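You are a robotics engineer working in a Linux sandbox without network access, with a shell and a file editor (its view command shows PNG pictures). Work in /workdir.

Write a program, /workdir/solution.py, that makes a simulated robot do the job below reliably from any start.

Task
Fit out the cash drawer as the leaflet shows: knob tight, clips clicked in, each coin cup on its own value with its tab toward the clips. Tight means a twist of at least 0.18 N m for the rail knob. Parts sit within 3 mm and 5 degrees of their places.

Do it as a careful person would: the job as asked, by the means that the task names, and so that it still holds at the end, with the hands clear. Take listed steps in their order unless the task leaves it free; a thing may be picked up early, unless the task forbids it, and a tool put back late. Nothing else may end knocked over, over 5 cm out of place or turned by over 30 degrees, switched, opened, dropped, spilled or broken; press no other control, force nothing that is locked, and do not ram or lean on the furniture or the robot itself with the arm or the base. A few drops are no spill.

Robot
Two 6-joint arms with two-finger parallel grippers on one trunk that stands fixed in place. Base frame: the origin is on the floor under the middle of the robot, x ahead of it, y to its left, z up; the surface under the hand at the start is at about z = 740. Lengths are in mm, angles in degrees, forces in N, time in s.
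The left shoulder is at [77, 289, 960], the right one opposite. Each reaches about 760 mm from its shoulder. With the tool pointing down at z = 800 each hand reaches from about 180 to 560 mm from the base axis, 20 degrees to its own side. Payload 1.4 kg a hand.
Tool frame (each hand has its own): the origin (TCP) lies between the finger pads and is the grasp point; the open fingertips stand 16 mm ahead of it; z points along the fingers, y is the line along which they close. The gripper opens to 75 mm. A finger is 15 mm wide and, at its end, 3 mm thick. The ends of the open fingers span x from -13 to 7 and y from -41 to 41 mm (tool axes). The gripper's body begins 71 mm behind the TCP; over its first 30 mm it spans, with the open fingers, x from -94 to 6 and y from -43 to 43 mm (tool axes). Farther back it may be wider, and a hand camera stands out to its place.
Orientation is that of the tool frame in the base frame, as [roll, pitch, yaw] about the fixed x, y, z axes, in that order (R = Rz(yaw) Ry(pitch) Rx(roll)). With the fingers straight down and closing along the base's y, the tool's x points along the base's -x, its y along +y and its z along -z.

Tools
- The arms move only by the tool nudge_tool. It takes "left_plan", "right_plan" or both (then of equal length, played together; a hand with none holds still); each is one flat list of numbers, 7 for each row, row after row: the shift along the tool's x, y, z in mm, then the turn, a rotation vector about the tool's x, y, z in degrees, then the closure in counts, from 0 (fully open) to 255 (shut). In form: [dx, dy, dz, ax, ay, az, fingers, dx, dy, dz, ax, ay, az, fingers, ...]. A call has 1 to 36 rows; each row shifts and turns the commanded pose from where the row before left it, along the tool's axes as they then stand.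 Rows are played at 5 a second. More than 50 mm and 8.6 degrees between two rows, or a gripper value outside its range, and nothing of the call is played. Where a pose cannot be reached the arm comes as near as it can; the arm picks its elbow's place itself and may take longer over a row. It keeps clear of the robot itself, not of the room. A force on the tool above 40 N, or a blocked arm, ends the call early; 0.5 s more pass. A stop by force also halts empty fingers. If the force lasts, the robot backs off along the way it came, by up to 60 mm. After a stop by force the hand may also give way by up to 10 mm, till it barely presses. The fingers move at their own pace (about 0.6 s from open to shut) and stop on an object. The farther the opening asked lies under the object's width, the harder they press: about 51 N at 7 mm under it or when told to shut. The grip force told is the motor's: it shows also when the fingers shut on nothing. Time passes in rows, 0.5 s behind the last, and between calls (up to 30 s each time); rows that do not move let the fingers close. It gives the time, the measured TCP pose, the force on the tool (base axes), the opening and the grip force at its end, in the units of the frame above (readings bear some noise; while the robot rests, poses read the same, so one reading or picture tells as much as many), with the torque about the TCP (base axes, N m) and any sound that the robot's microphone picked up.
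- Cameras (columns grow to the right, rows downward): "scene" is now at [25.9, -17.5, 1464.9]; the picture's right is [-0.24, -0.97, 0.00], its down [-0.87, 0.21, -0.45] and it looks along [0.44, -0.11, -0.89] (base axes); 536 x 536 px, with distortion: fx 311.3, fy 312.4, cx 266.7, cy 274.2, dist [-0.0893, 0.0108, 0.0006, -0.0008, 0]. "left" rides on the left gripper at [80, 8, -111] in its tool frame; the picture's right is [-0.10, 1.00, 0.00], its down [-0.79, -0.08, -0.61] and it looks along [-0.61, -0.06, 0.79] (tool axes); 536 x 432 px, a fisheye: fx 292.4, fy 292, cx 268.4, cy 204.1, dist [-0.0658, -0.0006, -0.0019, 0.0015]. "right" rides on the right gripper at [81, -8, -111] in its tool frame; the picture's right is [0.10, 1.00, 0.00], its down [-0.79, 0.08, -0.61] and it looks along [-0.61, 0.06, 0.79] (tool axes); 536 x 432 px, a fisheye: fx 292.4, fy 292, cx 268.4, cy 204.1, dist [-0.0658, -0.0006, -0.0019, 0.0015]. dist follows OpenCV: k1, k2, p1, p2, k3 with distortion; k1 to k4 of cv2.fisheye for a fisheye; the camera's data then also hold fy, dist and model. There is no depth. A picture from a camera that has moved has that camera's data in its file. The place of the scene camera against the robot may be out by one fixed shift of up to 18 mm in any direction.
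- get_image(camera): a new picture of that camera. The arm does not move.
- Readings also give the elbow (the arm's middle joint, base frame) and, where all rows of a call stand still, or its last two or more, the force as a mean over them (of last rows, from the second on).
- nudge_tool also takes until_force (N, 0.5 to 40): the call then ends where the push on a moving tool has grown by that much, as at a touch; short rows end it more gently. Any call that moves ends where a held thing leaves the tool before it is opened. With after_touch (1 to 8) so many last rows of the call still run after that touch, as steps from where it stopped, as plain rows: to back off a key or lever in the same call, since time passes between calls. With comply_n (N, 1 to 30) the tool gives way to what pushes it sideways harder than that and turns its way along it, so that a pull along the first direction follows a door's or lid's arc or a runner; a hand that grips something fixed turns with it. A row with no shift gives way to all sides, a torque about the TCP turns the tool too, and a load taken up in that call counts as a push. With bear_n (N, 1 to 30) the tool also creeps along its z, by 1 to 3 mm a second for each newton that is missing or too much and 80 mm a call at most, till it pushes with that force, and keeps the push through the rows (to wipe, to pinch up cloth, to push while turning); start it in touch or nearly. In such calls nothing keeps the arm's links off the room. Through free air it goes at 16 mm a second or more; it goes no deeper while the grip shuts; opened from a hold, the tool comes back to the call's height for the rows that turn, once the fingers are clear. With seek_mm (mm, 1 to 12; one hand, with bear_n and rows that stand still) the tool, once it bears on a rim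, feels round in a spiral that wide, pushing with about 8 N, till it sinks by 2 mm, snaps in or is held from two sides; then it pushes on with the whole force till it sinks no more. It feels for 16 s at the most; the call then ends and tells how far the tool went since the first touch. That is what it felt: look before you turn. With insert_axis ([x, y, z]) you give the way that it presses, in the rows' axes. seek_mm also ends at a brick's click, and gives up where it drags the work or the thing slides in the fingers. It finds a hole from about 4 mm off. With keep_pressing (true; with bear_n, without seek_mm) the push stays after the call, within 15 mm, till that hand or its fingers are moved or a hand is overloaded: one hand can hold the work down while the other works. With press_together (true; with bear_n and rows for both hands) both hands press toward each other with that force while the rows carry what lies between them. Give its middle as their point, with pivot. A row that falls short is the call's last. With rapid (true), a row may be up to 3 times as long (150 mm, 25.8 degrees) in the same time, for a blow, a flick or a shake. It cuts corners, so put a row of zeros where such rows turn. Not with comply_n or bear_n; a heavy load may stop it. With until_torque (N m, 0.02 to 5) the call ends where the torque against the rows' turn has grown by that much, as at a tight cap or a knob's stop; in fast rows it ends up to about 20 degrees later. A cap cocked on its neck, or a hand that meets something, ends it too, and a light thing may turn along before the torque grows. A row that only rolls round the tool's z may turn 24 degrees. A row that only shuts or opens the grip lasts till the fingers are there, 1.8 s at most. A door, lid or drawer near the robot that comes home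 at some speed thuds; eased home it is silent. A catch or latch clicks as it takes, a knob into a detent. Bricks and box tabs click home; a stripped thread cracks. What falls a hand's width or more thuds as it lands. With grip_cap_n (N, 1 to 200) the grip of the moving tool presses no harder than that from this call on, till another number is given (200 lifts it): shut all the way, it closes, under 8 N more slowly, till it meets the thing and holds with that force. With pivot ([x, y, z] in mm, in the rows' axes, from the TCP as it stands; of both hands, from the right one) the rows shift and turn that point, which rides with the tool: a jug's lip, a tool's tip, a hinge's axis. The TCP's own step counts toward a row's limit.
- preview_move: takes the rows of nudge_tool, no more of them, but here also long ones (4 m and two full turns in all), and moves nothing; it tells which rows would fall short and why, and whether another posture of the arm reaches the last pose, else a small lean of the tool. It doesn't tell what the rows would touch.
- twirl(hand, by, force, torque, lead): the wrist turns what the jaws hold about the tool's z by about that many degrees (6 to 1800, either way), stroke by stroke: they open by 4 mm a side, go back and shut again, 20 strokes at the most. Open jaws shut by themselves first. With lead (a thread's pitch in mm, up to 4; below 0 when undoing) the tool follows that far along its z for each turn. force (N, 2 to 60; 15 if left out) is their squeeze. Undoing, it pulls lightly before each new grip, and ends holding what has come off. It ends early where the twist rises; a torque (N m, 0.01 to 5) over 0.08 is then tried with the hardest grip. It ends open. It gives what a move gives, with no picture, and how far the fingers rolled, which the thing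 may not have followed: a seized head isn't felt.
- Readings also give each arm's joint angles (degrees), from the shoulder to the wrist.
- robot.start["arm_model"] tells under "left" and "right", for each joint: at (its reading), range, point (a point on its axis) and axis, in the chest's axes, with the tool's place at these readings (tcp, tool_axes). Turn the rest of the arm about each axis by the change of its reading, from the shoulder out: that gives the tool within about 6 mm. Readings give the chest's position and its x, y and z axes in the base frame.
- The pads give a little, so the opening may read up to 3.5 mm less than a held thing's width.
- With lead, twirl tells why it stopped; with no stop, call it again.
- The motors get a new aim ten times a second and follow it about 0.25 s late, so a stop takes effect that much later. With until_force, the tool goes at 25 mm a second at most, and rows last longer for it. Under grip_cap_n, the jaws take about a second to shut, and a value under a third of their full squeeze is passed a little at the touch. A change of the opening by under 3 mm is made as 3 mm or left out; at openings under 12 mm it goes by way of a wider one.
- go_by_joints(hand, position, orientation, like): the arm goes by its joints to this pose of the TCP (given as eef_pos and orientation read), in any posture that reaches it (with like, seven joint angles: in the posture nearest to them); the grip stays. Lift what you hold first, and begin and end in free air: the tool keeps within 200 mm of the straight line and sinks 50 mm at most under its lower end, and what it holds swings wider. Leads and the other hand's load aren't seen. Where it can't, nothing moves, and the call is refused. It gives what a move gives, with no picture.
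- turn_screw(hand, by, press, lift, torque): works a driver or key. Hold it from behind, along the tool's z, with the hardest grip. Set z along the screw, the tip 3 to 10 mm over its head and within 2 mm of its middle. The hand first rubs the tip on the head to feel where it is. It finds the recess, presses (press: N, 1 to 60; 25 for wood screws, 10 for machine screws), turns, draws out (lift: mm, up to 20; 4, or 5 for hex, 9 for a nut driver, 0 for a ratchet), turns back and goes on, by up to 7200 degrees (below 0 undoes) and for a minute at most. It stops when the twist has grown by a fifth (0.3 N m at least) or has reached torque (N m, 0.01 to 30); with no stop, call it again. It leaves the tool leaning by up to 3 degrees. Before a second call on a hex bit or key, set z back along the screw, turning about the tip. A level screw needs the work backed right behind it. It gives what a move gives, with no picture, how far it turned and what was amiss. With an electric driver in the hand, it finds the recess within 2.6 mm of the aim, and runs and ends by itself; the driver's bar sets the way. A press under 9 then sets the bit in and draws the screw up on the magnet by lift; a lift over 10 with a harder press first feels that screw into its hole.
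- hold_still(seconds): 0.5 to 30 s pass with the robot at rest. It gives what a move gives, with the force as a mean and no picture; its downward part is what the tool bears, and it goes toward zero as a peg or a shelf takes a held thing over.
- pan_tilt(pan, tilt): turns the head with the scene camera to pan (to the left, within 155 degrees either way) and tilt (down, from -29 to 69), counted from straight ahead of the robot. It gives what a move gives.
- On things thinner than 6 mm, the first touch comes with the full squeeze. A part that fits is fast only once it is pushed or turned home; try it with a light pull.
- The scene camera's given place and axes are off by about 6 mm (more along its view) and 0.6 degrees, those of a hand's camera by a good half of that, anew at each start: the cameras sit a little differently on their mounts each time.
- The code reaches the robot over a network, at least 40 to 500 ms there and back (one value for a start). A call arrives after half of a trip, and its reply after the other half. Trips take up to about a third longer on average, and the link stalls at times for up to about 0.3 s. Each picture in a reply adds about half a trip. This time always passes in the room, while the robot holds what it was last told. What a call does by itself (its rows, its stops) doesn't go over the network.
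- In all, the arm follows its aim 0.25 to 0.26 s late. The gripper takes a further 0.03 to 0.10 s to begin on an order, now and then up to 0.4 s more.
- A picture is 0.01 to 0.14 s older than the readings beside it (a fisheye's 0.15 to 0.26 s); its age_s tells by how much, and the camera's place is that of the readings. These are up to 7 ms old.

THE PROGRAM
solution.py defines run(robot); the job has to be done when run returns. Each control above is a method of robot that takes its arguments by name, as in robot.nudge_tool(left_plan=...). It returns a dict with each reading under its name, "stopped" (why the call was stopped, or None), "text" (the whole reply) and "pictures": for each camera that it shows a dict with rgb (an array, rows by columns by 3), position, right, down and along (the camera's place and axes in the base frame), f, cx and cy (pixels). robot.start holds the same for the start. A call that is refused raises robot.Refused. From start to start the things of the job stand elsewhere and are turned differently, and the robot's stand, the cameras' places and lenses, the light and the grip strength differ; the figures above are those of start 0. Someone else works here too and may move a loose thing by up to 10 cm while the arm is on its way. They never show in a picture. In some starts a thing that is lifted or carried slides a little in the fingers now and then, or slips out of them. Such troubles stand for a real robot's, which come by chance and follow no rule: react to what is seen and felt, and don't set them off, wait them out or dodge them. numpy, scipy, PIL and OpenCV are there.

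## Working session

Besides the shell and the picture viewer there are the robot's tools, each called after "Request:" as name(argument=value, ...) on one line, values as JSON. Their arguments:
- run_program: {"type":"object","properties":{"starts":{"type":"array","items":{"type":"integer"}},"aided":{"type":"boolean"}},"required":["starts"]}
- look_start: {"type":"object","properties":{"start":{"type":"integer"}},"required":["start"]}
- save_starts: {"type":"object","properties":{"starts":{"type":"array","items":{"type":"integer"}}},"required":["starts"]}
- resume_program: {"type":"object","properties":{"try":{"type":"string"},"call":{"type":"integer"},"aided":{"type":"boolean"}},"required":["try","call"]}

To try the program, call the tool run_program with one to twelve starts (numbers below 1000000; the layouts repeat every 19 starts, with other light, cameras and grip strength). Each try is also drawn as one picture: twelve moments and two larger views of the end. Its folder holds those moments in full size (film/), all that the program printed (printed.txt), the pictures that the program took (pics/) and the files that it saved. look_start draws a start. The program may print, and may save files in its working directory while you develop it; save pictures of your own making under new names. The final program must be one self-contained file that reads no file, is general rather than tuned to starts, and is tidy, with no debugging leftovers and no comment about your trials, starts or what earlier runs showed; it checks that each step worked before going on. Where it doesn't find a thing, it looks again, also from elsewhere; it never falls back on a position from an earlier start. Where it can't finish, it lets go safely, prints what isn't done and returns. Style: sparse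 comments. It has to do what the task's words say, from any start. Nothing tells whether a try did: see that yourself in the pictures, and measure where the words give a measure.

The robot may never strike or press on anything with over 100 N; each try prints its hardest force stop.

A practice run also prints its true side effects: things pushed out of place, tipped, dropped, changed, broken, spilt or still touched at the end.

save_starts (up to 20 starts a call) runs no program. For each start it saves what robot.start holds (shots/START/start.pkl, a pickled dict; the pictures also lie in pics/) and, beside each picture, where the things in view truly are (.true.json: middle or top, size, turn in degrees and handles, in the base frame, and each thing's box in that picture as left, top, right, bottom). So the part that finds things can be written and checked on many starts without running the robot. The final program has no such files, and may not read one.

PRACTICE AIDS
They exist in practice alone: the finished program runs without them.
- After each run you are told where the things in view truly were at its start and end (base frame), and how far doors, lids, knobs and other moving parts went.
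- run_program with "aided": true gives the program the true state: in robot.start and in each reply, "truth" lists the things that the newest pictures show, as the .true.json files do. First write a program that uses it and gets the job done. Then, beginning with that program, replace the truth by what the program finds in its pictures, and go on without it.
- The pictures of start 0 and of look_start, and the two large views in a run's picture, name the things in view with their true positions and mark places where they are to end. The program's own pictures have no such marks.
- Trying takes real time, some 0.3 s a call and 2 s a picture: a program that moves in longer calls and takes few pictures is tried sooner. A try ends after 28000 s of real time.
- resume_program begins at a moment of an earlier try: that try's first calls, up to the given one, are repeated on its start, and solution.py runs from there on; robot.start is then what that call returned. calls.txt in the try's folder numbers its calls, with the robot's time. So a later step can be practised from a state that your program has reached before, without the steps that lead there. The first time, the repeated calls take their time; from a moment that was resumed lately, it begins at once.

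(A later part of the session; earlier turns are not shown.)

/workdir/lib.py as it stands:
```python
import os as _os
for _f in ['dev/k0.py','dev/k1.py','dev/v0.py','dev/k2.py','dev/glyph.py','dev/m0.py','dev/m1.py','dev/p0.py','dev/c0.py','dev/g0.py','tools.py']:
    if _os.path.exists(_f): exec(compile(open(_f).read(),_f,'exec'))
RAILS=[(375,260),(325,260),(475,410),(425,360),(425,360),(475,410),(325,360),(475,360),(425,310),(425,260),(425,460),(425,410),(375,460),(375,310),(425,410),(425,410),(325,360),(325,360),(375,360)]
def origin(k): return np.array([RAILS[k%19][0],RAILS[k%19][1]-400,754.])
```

```bash
cd /workdir && for k in 4 10 12; do echo == $k; grep -v "look\|home\|mount" runs/022_start$k/log.txt | cut -c1-190 ; done
```

```text
== 4
8 #4 station [410.5 -28.6 757.3] 0.5893400616242275
21 #13 detect knob <1.07 sup0.92 n61 col0.99 bl0.13 sh1.00 [-89.7 345.1   0. ] r[ 0.  -0.  -1.7]>
25 #15 detect clip <0.61 sup0.27 n146 col0.95 bl0.08 sh0.79 [108.5 233.1   7.3] r[ 71.7 -66.3 -65.7]>
25 #15 detect clip <0.32 sup0.80 n11 col0.62 bl0.12 sh0.32 [160.9   4.   10.8] r[-86.4 -26.3  26.4]>
42 #23 glimpse purple cup <0.93 sup0.72 n70 col0.96 bl0.09 sh1.00 [  39.9 -234.1    0. ] r[-0.  -0.  -0.2]>
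42 #23 glimpse yellow cup <0.82 sup0.69 n34 col0.80 bl0.09 sh0.97 [-124.6 -342.9   23. ] r[-174.2   -5.2  -41.8]>
42 #23 glimpse green cup <0.92 sup0.78 n31 col0.91 bl0.14 sh0.97 [ 144.2 -263.9   23. ] r[ 106.4 -116.9   25.5]>
42 #23 glimpse orange cup <0.80 sup0.70 n68 col0.78 bl0.12 sh1.00 [  10.9 -317.     0. ] r[ -0.    0.  106.4]>
42 #23 glimpse blue cup <0.87 sup0.76 n77 col0.77 bl0.08 sh1.00 [-120.3 -232.4    0. ] r[ 0.  -0.   2.6]>
42 #23 glimpse red cup <0.89 sup0.78 n34 col0.88 bl0.14 sh1.00 [ 157.6 -348.9   35.5] r[-164.   -43.7   -8.9]>
42 #23 glimpse grey cup <0.56 sup0.41 n55 col0.74 bl0.15 sh0.91 [ -33.4 -445.1  -14. ] r[  0.   -0.  -32.5]>
42 #23 glimpse white cup <0.67 sup0.56 n51 col0.70 bl0.11 sh0.72 [-146.4 -148.7   26.4] r[-20.1 117.8 117.5]>
42 #23 glimpse clip
51 #25 detect purple cup <0.86 sup0.66 n296 col1.00 bl0.15 sh1.00 [  40.6 -235.     0.1] r[-0.3  0.3  0.1]>
51 #25 detect green cup <0.86 sup0.67 n264 col0.98 bl0.15 sh1.00 [ 141.6 -267.7   -0.2] r[ -0.2  -0.1 -88.5]>
57 #27 detect yellow cup <0.92 sup0.75 n338 col0.89 bl0.09 sh1.00 [-118.3 -339.6    0.2] r[-0.  -0.1  0.1]>
57 #27 detect grey cup
57 #27 detect blue cup <0.93 sup0.72 n317 col0.96 bl0.09 sh1.00 [-118.5 -234.9    0.1] r[-0.2 -0.1  0.1]>
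57 #27 detect orange cup <0.86 sup0.72 n135 col0.92 bl0.16 sh0.69 [  12.6 -318.6   -0. ] r[ -0.1  -0.  104.5]>
66 #29 detect red cup <0.76 sup0.62 n313 col1.00 bl0.26 sh1.00 [ 160.8 -346.8   -0.2] r[   0.1    0.  -151.5]>
66 #29 track green cup <0.85 sup0.64 n293 col0.99 bl0.15 sh1.00 [ 141.  -268.2   -0.2] r[  0.   -0.2 -89.3]>
73 #31 detect grey cup
78 #33 detect grey cup <0.32 sup0.30 n150 col0.22 bl0.02 sh1.00 [-188.9 -411.3   15.2] r[-112.6   -3.1  110.5]>
78 #33 detect grey cup <0.33 sup0.29 n148 col0.26 bl0.02 sh1.00 [-181.9 -484.2    4.7] r[  69.3  -10.7 -151. ]>
91 #35 glimpse grey cup <0.78 sup0.72 n25 col0.78 bl0.18 sh1.00 [ -52.1 -207.6   37. ] r[174.6  -2.8  41.9]>
96 #37 detect grey cup <0.95 sup0.83 n293 col0.95 bl0.16 sh1.00 [ -47.8 -213.1   -0.2] r[ -0.2  -0.2 -13.5]>
96 #37 track purple cup <0.89 sup0.71 n235 col0.96 bl0.14 sh0.86 [  40.3 -235.1   -0.1] r[ 0.  -0.3  0.3]>
100 #39 detect white cup
106 #41 detect white cup
106 #41 detect white cup
112 #43 glimpse white cup <0.57 sup0.45 n66 col0.69 bl0.13 sh1.00 [ -40.2 -436.1   -3.7] r[ 14.3   4.  -17.7]>
116 #45 detect white cup <0.85 sup0.64 n336 col0.91 bl0.08 sh1.00 [ -35.4 -438.4   -1.1] r[ 14.4   3.6 -25.9]>
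129 #50 sweep clip <0.41 sup0.19 n96 col0.83 bl0.20 sh0.71 [164.2  -2.   -4. ] r[-72.1 -66.   65.3]>
135 #52 detect clip <0.85 sup0.72 n143 col0.96 bl0.20 sh0.82 [154.9  15.9   4.4] r[ -36.7  114.7 -117.1]>
143 #54 THING divider True [-84.5 214.8  -0.2] r[-0.   0.2 -0.2]
143 #54 THING divider True [-84.5 254.8  -0.2] r[ 0.   0.2 -0.2]
143 #54 THING divider True [-84.8 294.9  -0. ] r[ 0.  -0.  -0.1]
143 #54 THING rail True [  0.1 400.1   7.9] r[ 0.5 -0.1 -0. ]
143 #54 THING knob True [-89.7 345.1   0. ] r[ 0.  -0.  -1.7]
143 #54 THING clip True [135.4 299.7  47.7] r[ 0.1 -2.1 -0.2]
143 #54 THING clip True [135.2 344.1  48. ] r[ 0.2 -2.2 -0.2]
143 #54 THING clip True [108.5 233.1   7.3] r[ 71.7 -66.3 -65.7]
143 #54 THING clip True [154.9  15.9   4.4] r[ -36.7  114.7 -117.1]
143 #54 THING white cup True [ -35.4 -438.4   -1.1] r[ 14.4   3.6 -25.9]
143 #54 THING grey cup True [ -47.8 -213.1   -0.2] r[ -0.2  -0.2 -13.5]
143 #54 THING red cup True [ 160.8 -346.8   -0.2] r[   0.1    0.  -151.5]
143 #54 THING blue cup True [-118.5 -234.9    0.1] r[-0.2 -0.1  0.1]
143 #54 THING orange cup True [  12.6 -318.6   -0. ] r[ -0.1  -0.  104.5]
143 #54 THING green cup True [ 141.  -268.2   -0.2] r[  0.   -0.2 -89.3]
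143 #54 THING yellow cup True [-118.3 -339.6    0.2] r[-0.  -0.1  0.1]
143 #54 THING purple cup True [  40.3 -235.1   -0.1] r[ 0.  -0.3  0.3]
== 10
6 #4 station [426.5  71.5 766.9] 0.6718777546579376
17 #13 detect knob <1.07 sup0.91 n63 col0.99 bl0.11 sh1.00 [-89.8 345.3  -0. ] r[ 0.  -0.  -0.3]>
21 #15 detect clip <0.76 sup0.46 n69 col0.98 bl0.08 sh0.81 [ 31.2 265.9  10. ] r[-61.8 -81.   80. ]>
21 #15 detect clip <0.35 sup0.37 n77 col0.66 bl0.34 sh0.75 [182.5 179.7  -4.6] r[-32.7  11.1 139.4]>
36 #23 glimpse purple cup <0.94 sup0.77 n90 col0.97 bl0.13 sh1.00 [  40.9 -233.3    0. ] r[ 0.  -0.1  0.1]>
36 #23 glimpse yellow cup <0.97 sup0.82 n90 col0.90 bl0.10 sh1.00 [-126.7 -323.9    0. ] r[   0.    -0.  -150.2]>
36 #23 glimpse green cup <0.97 sup0.79 n81 col0.95 bl0.10 sh1.00 [ 156.2 -214.4    0. ] r[-0.  -0.  39.6]>
36 #23 glimpse orange cup <0.87 sup0.77 n76 col0.82 bl0.12 sh1.00 [ 133.9 -383.3    0. ] r[-0.  -0.  91.3]>
36 #23 glimpse blue cup <0.91 sup0.81 n99 col0.80 bl0.09 sh1.00 [-119.6 -232.6   -0. ] r[ 0.  -0.  -0.6]>
36 #23 glimpse red cup <0.95 sup0.78 n85 col0.95 bl0.11 sh1.00 [  48.6 -332.4    0. ] r[   0.    -0.  -158.6]>
36 #23 glimpse grey cup <0.79 sup0.66 n99 col0.81 bl0.12 sh1.00 [ -22.4 -246.     0. ] r[ -0.1  -0.  179.9]>
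36 #23 glimpse white cup <0.81 sup0.59 n83 col0.93 bl0.11 sh1.00 [  39.1 -433.7   -2.5] r[19.6  0.3 -2.4]>
36 #23 glimpse clip <0.79 sup0.62 n48 col0.91 bl0.15 sh0.94 [-94.5 195.7   1.5] r[ -41.9 -116.8  102.6]>
36 #23 glimpse clip <0.40 sup0.46 n38 col0.51 bl0.25 sh0.72 [ 89.  162.5  10. ] r[  33.8 -108.2 -106.9]>
53 #25 detect purple cup <0.63 sup0.54 n256 col0.81 bl0.21 sh0.80 [  46.5 -235.2   -6.5] r[  2.5 -12.   -0.2]>
53 #25 detect grey cup <0.65 sup0.60 n327 col0.81 bl0.25 sh1.00 [ -23.5 -249.2   -0.3] r[  0.7   0.3 179.4]>
53 #25 detect red cup <0.70 sup0.60 n308 col0.98 bl0.30 sh1.00 [  47.8 -334.    -0.1] r[   0.1    0.1 -158.7]>
53 #25 detect green cup <0.89 sup0.69 n295 col0.98 bl0.13 sh1.00 [ 154.9 -215.    -0.2] r[ 0.  -0.3 38.3]>
61 #27 detect yellow cup <0.99 sup0.82 n292 col0.95 bl0.10 sh1.00 [-125.7 -326.     0.4] r[  -0.    -0.  -150.5]>
61 #27 detect blue cup <0.92 sup0.72 n317 col0.95 bl0.10 sh1.00 [-118.9 -235.1    0.1] r[-0.1 -0.2  0.5]>
69 #29 detect orange cup <0.58 sup0.54 n306 col0.61 bl0.15 sh1.00 [ 132.2 -383.7   -2.3] r[ 3.1  1.1 90.9]>
69 #29 detect white cup <0.67 sup0.60 n208 col0.69 bl0.15 sh0.67 [  36.4 -432.3   -2. ] r[20.8  0.8 -3.8]>
69 #29 track red cup <0.87 sup0.73 n277 col0.98 bl0.20 sh1.00 [  48.5 -334.7   -2.4] r[   0.6   -0.5 -159.2]>
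80 #32 detect clip <0.81 sup0.60 n208 col0.96 bl0.15 sh1.00 [-98. 194.  10.] r[ -32.3 -109.4  108.3]>
80 #32 track divider <1.02 sup0.84 n102 col0.93 bl0.06 sh0.73 [-85.1 215.1   0. ] r[ 0.  -0.   0.1]>
80 #32 track divider <0.98 sup0.82 n132 col0.91 bl0.08 sh0.66 [-85.1 255.4   0. ] r[-0.   0.   0.1]>
80 #32 track divider <0.96 sup0.82 n122 col0.89 bl0.10 sh0.65 [-85.2 295.7   0. ] r[0.1 0.  0.1]>
86 #34 detect clip <0.22 sup0.19 n200 col0.52 bl0.25 sh0.98 [173.3 177.7  -3.7] r[-2.5 37.  -6.1]>
92 #36 detect clip <0.42 sup0.36 n158 col0.66 bl0.23 sh1.00 [178.9 173.2   0.9] r[-99.2  31.7 -19.4]>
92 #36 track clip <0.78 sup0.61 n249 col0.90 bl0.15 sh1.00 [ 31.6 265.   10. ] r[-61.5 -81.3  80.3]>
92 #36 detect clip <0.42 sup0.36 n158 col0.66 bl0.23 sh1.00 [178.9 173.2   0.9] r[-99.2  31.7 -19.4]>
110 #38 glimpse clip <0.43 sup0.47 n39 col0.54 bl0.24 sh0.71 [ 89.7 162.6  10. ] r[  34.2 -107.9 -106.6]>
116 #40 detect clip <0.20 sup0.22 n191 col0.48 bl0.28 sh0.98 [175.6 177.8  -5.7] r[ 1.5 39.7 -5.9]>
123 #42 detect clip <0.41 sup0.35 n147 col0.69 bl0.26 sh1.00 [177.2 173.5  -5.5] r[-98.5  31.9 -17.4]>
123 #42 track clip <0.77 sup0.57 n248 col0.92 bl0.14 sh1.00 [ 31.5 265.   10. ] r[-61.5 -81.3  80.4]>
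123 #42 detect clip <0.62 sup0.56 n191 col0.69 bl0.18 sh0.98 [178.1 173.5  -7.1] r[-57.7  30.2 -11.9]>
135 #44 THING divider True [-85.1 215.1   0. ] r[ 0.  -0.   0.1]
135 #44 THING divider True [-85.1 255.4   0. ] r[-0.   0.   0.1]
135 #44 THING divider True [-85.2 295.7   0. ] r[0.1 0.  0.1]
135 #44 THING rail True [ -0.1 399.9   7.9] r[ 0.7 -0.1 -0.1]
135 #44 THING knob True [-89.8 345.3  -0. ] r[ 0.  -0.  -0.3]
135 #44 THING clip True [135.3 344.1  47.7] r[ 0.1 -2.  -0.3]
135 #44 THING clip True [ 31.5 265.   10. ] r[-61.5 -81.3  80.4]
135 #44 THING clip True [178.1 173.5  -7.1] r[-57.7  30.2 -11.9]
135 #44 THING clip True [-98. 194.  10.] r[ -32.3 -109.4  108.3]
135 #44 THING white cup True [  36.4 -432.3   -2. ] r[20.8  0.8 -3.8]
135 #44 THING grey cup True [ -23.5 -249.2   -0.3] r[  0.7   0.3 179.4]
135 #44 THING red cup True [  48.5 -334.7   -2.4] r[   0.6   -0.5 -159.2]
135 #44 THING blue cup True [-118.9 -235.1    0.1] r[-0.1 -0.2  0.5]
135 #44 THING orange cup True [ 132.2 -383.7   -2.3] r[ 3.1  1.1 90.9]
135 #44 THING green cup True [ 154.9 -215.    -0.2] r[ 0.  -0.3 38.3]
135 #44 THING yellow cup True [-125.7 -326.     0.4] r[  -0.    -0.  -150.5]
135 #44 THING purple cup True [  46.5 -235.2   -6.5] r[  2.5 -12.   -0.2]
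== 12
6 #4 station [378.   47.  777.3] 0.669174077364289
20 #13 detect knob
24 #15 detect knob <0.72 sup0.66 n24 col0.75 bl0.14 sh0.69 [211.5 150.5 -17.2] r[-2.2 -1.4 -0.4]>
38 #23 glimpse purple cup <1.00 sup0.82 n86 col0.98 bl0.10 sh1.00 [  40.7 -234.4    0. ] r[-0.  -0.   0.8]>
38 #23 glimpse yellow cup <0.89 sup0.71 n79 col0.94 bl0.12 sh1.00 [-114.7 -435.7   -3.8] r[  9.8 -18.6 118.5]>
38 #23 glimpse green cup <0.93 sup0.77 n73 col0.94 bl0.13 sh1.00 [ 128.1 -202.     0. ] r[ -0.   -0.  114.5]>
38 #23 glimpse orange cup <0.89 sup0.79 n80 col0.84 bl0.14 sh1.00 [  24.1 -383.     0. ] r[ -0.1   0.  139.9]>
38 #23 glimpse blue cup <0.92 sup0.77 n84 col0.88 bl0.10 sh1.00 [-120.4 -327.9    0. ] r[ -0.    0.  114.5]>
38 #23 glimpse red cup <1.06 sup0.93 n34 col0.97 bl0.13 sh1.00 [ 129.4 -327.1   37.1] r[163.4 -47.1  36.3]>
38 #23 glimpse grey cup <0.87 sup0.75 n83 col0.86 bl0.12 sh1.00 [ -85.9 -222.     0. ] r[-0.  -0.  47.6]>
38 #23 glimpse white cup <0.93 sup0.77 n33 col0.92 bl0.11 sh0.94 [ 135.3 -420.3   22.9] r[81.9 48.4 43.9]>
47 #25 detect purple cup <0.89 sup0.70 n278 col0.99 bl0.15 sh1.00 [  39.6 -235.1   -0. ] r[-0.2 -0.1 -0.2]>
47 #25 detect red cup <0.90 sup0.74 n282 col0.98 bl0.17 sh1.00 [ 138.3 -333.9   -0.2] r[ -0.1   0.2 147.6]>
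47 #25 detect green cup <0.85 sup0.64 n234 col0.97 bl0.14 sh1.00 [ 127.6 -202.     0.1] r[ -0.   -0.2 114.6]>
54 #27 detect yellow cup <0.90 sup0.69 n347 col0.96 bl0.09 sh1.00 [-114.6 -436.9   -1.3] r[  9.8 -17.9 120.1]>
54 #27 detect blue cup <1.00 sup0.82 n309 col0.94 bl0.08 sh1.00 [-119.7 -329.9   -0.1] r[ -0.1   0.3 113.7]>
54 #27 detect orange cup <0.85 sup0.76 n115 col0.87 bl0.17 sh0.48 [  24.  -383.5   -0. ] r[ -0.1  -0.  140.6]>
62 #29 detect grey cup <0.83 sup0.74 n307 col0.94 bl0.23 sh1.00 [ -86.5 -224.2   -0.2] r[-0.1  0.5 45.8]>
67 #31 detect white cup <0.93 sup0.82 n289 col0.88 bl0.13 sh1.00 [ 150.8 -429.6   -0. ] r[-0.2 -0.2 58.1]>
67 #31 track red cup <0.93 sup0.75 n264 col0.97 bl0.13 sh0.99 [ 138.8 -332.4   -0.2] r[ -0.1  -0.1 147.2]>
73 #33 THING divider True [-85.2 214.9  -0. ] r[-0.1  0.   0. ]
73 #33 THING divider True [-85.1 255.    0. ] r[0.1 0.  0. ]
73 #33 THING divider True [-85.3 295.    0. ] r[ 0.  0. -0.]
73 #33 THING rail True [ -0.1 399.7   7.9] r[ 0.5 -0.1 -0.2]
73 #33 THING knob True [211.5 150.5 -17.2] r[-2.2 -1.4 -0.4]
73 #33 THING clip True [135.2 256.   47.7] r[-0.1 -2.1  0.2]
73 #33 THING clip True [135.1 300.1  47.7] r[ 0.  -2.1 -0.1]
73 #33 THING clip True [135.1 343.9  47.7] r[ 0.1 -2.1 -0.3]
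73 #33 THING clip True [135.4 211.7  47.7] r[-0.1 -2.  -0.4]
73 #33 THING white cup True [ 150.8 -429.6   -0. ] r[-0.2 -0.2 58.1]
73 #33 THING grey cup True [ -86.5 -224.2   -0.2] r[-0.1  0.5 45.8]
73 #33 THING red cup True [ 138.8 -332.4   -0.2] r[ -0.1  -0.1 147.2]
73 #33 THING blue cup True [-119.7 -329.9   -0.1] r[ -0.1   0.3 113.7]
73 #33 THING orange cup True [  24.  -383.5   -0. ] r[ -0.1  -0.  140.6]
73 #33 THING green cup True [ 127.6 -202.     0.1] r[ -0.   -0.2 114.6]
73 #33 THING yellow cup True [-114.6 -436.9   -1.3] r[  9.8 -17.9 120.1]
73 #33 THING purple cup True [  39.6 -235.1   -0. ] r[-0.2 -0.1 -0.2]
```

```bash
cd /workdir && python show.py 022_start0 60 62 66 72 m=1 s=1.6 c=2 && cp v/a.png v/b.png && python show.py 022_start10 34 36 40 42 m=0 s=1.6 c=2
```

```text
(no output)
```

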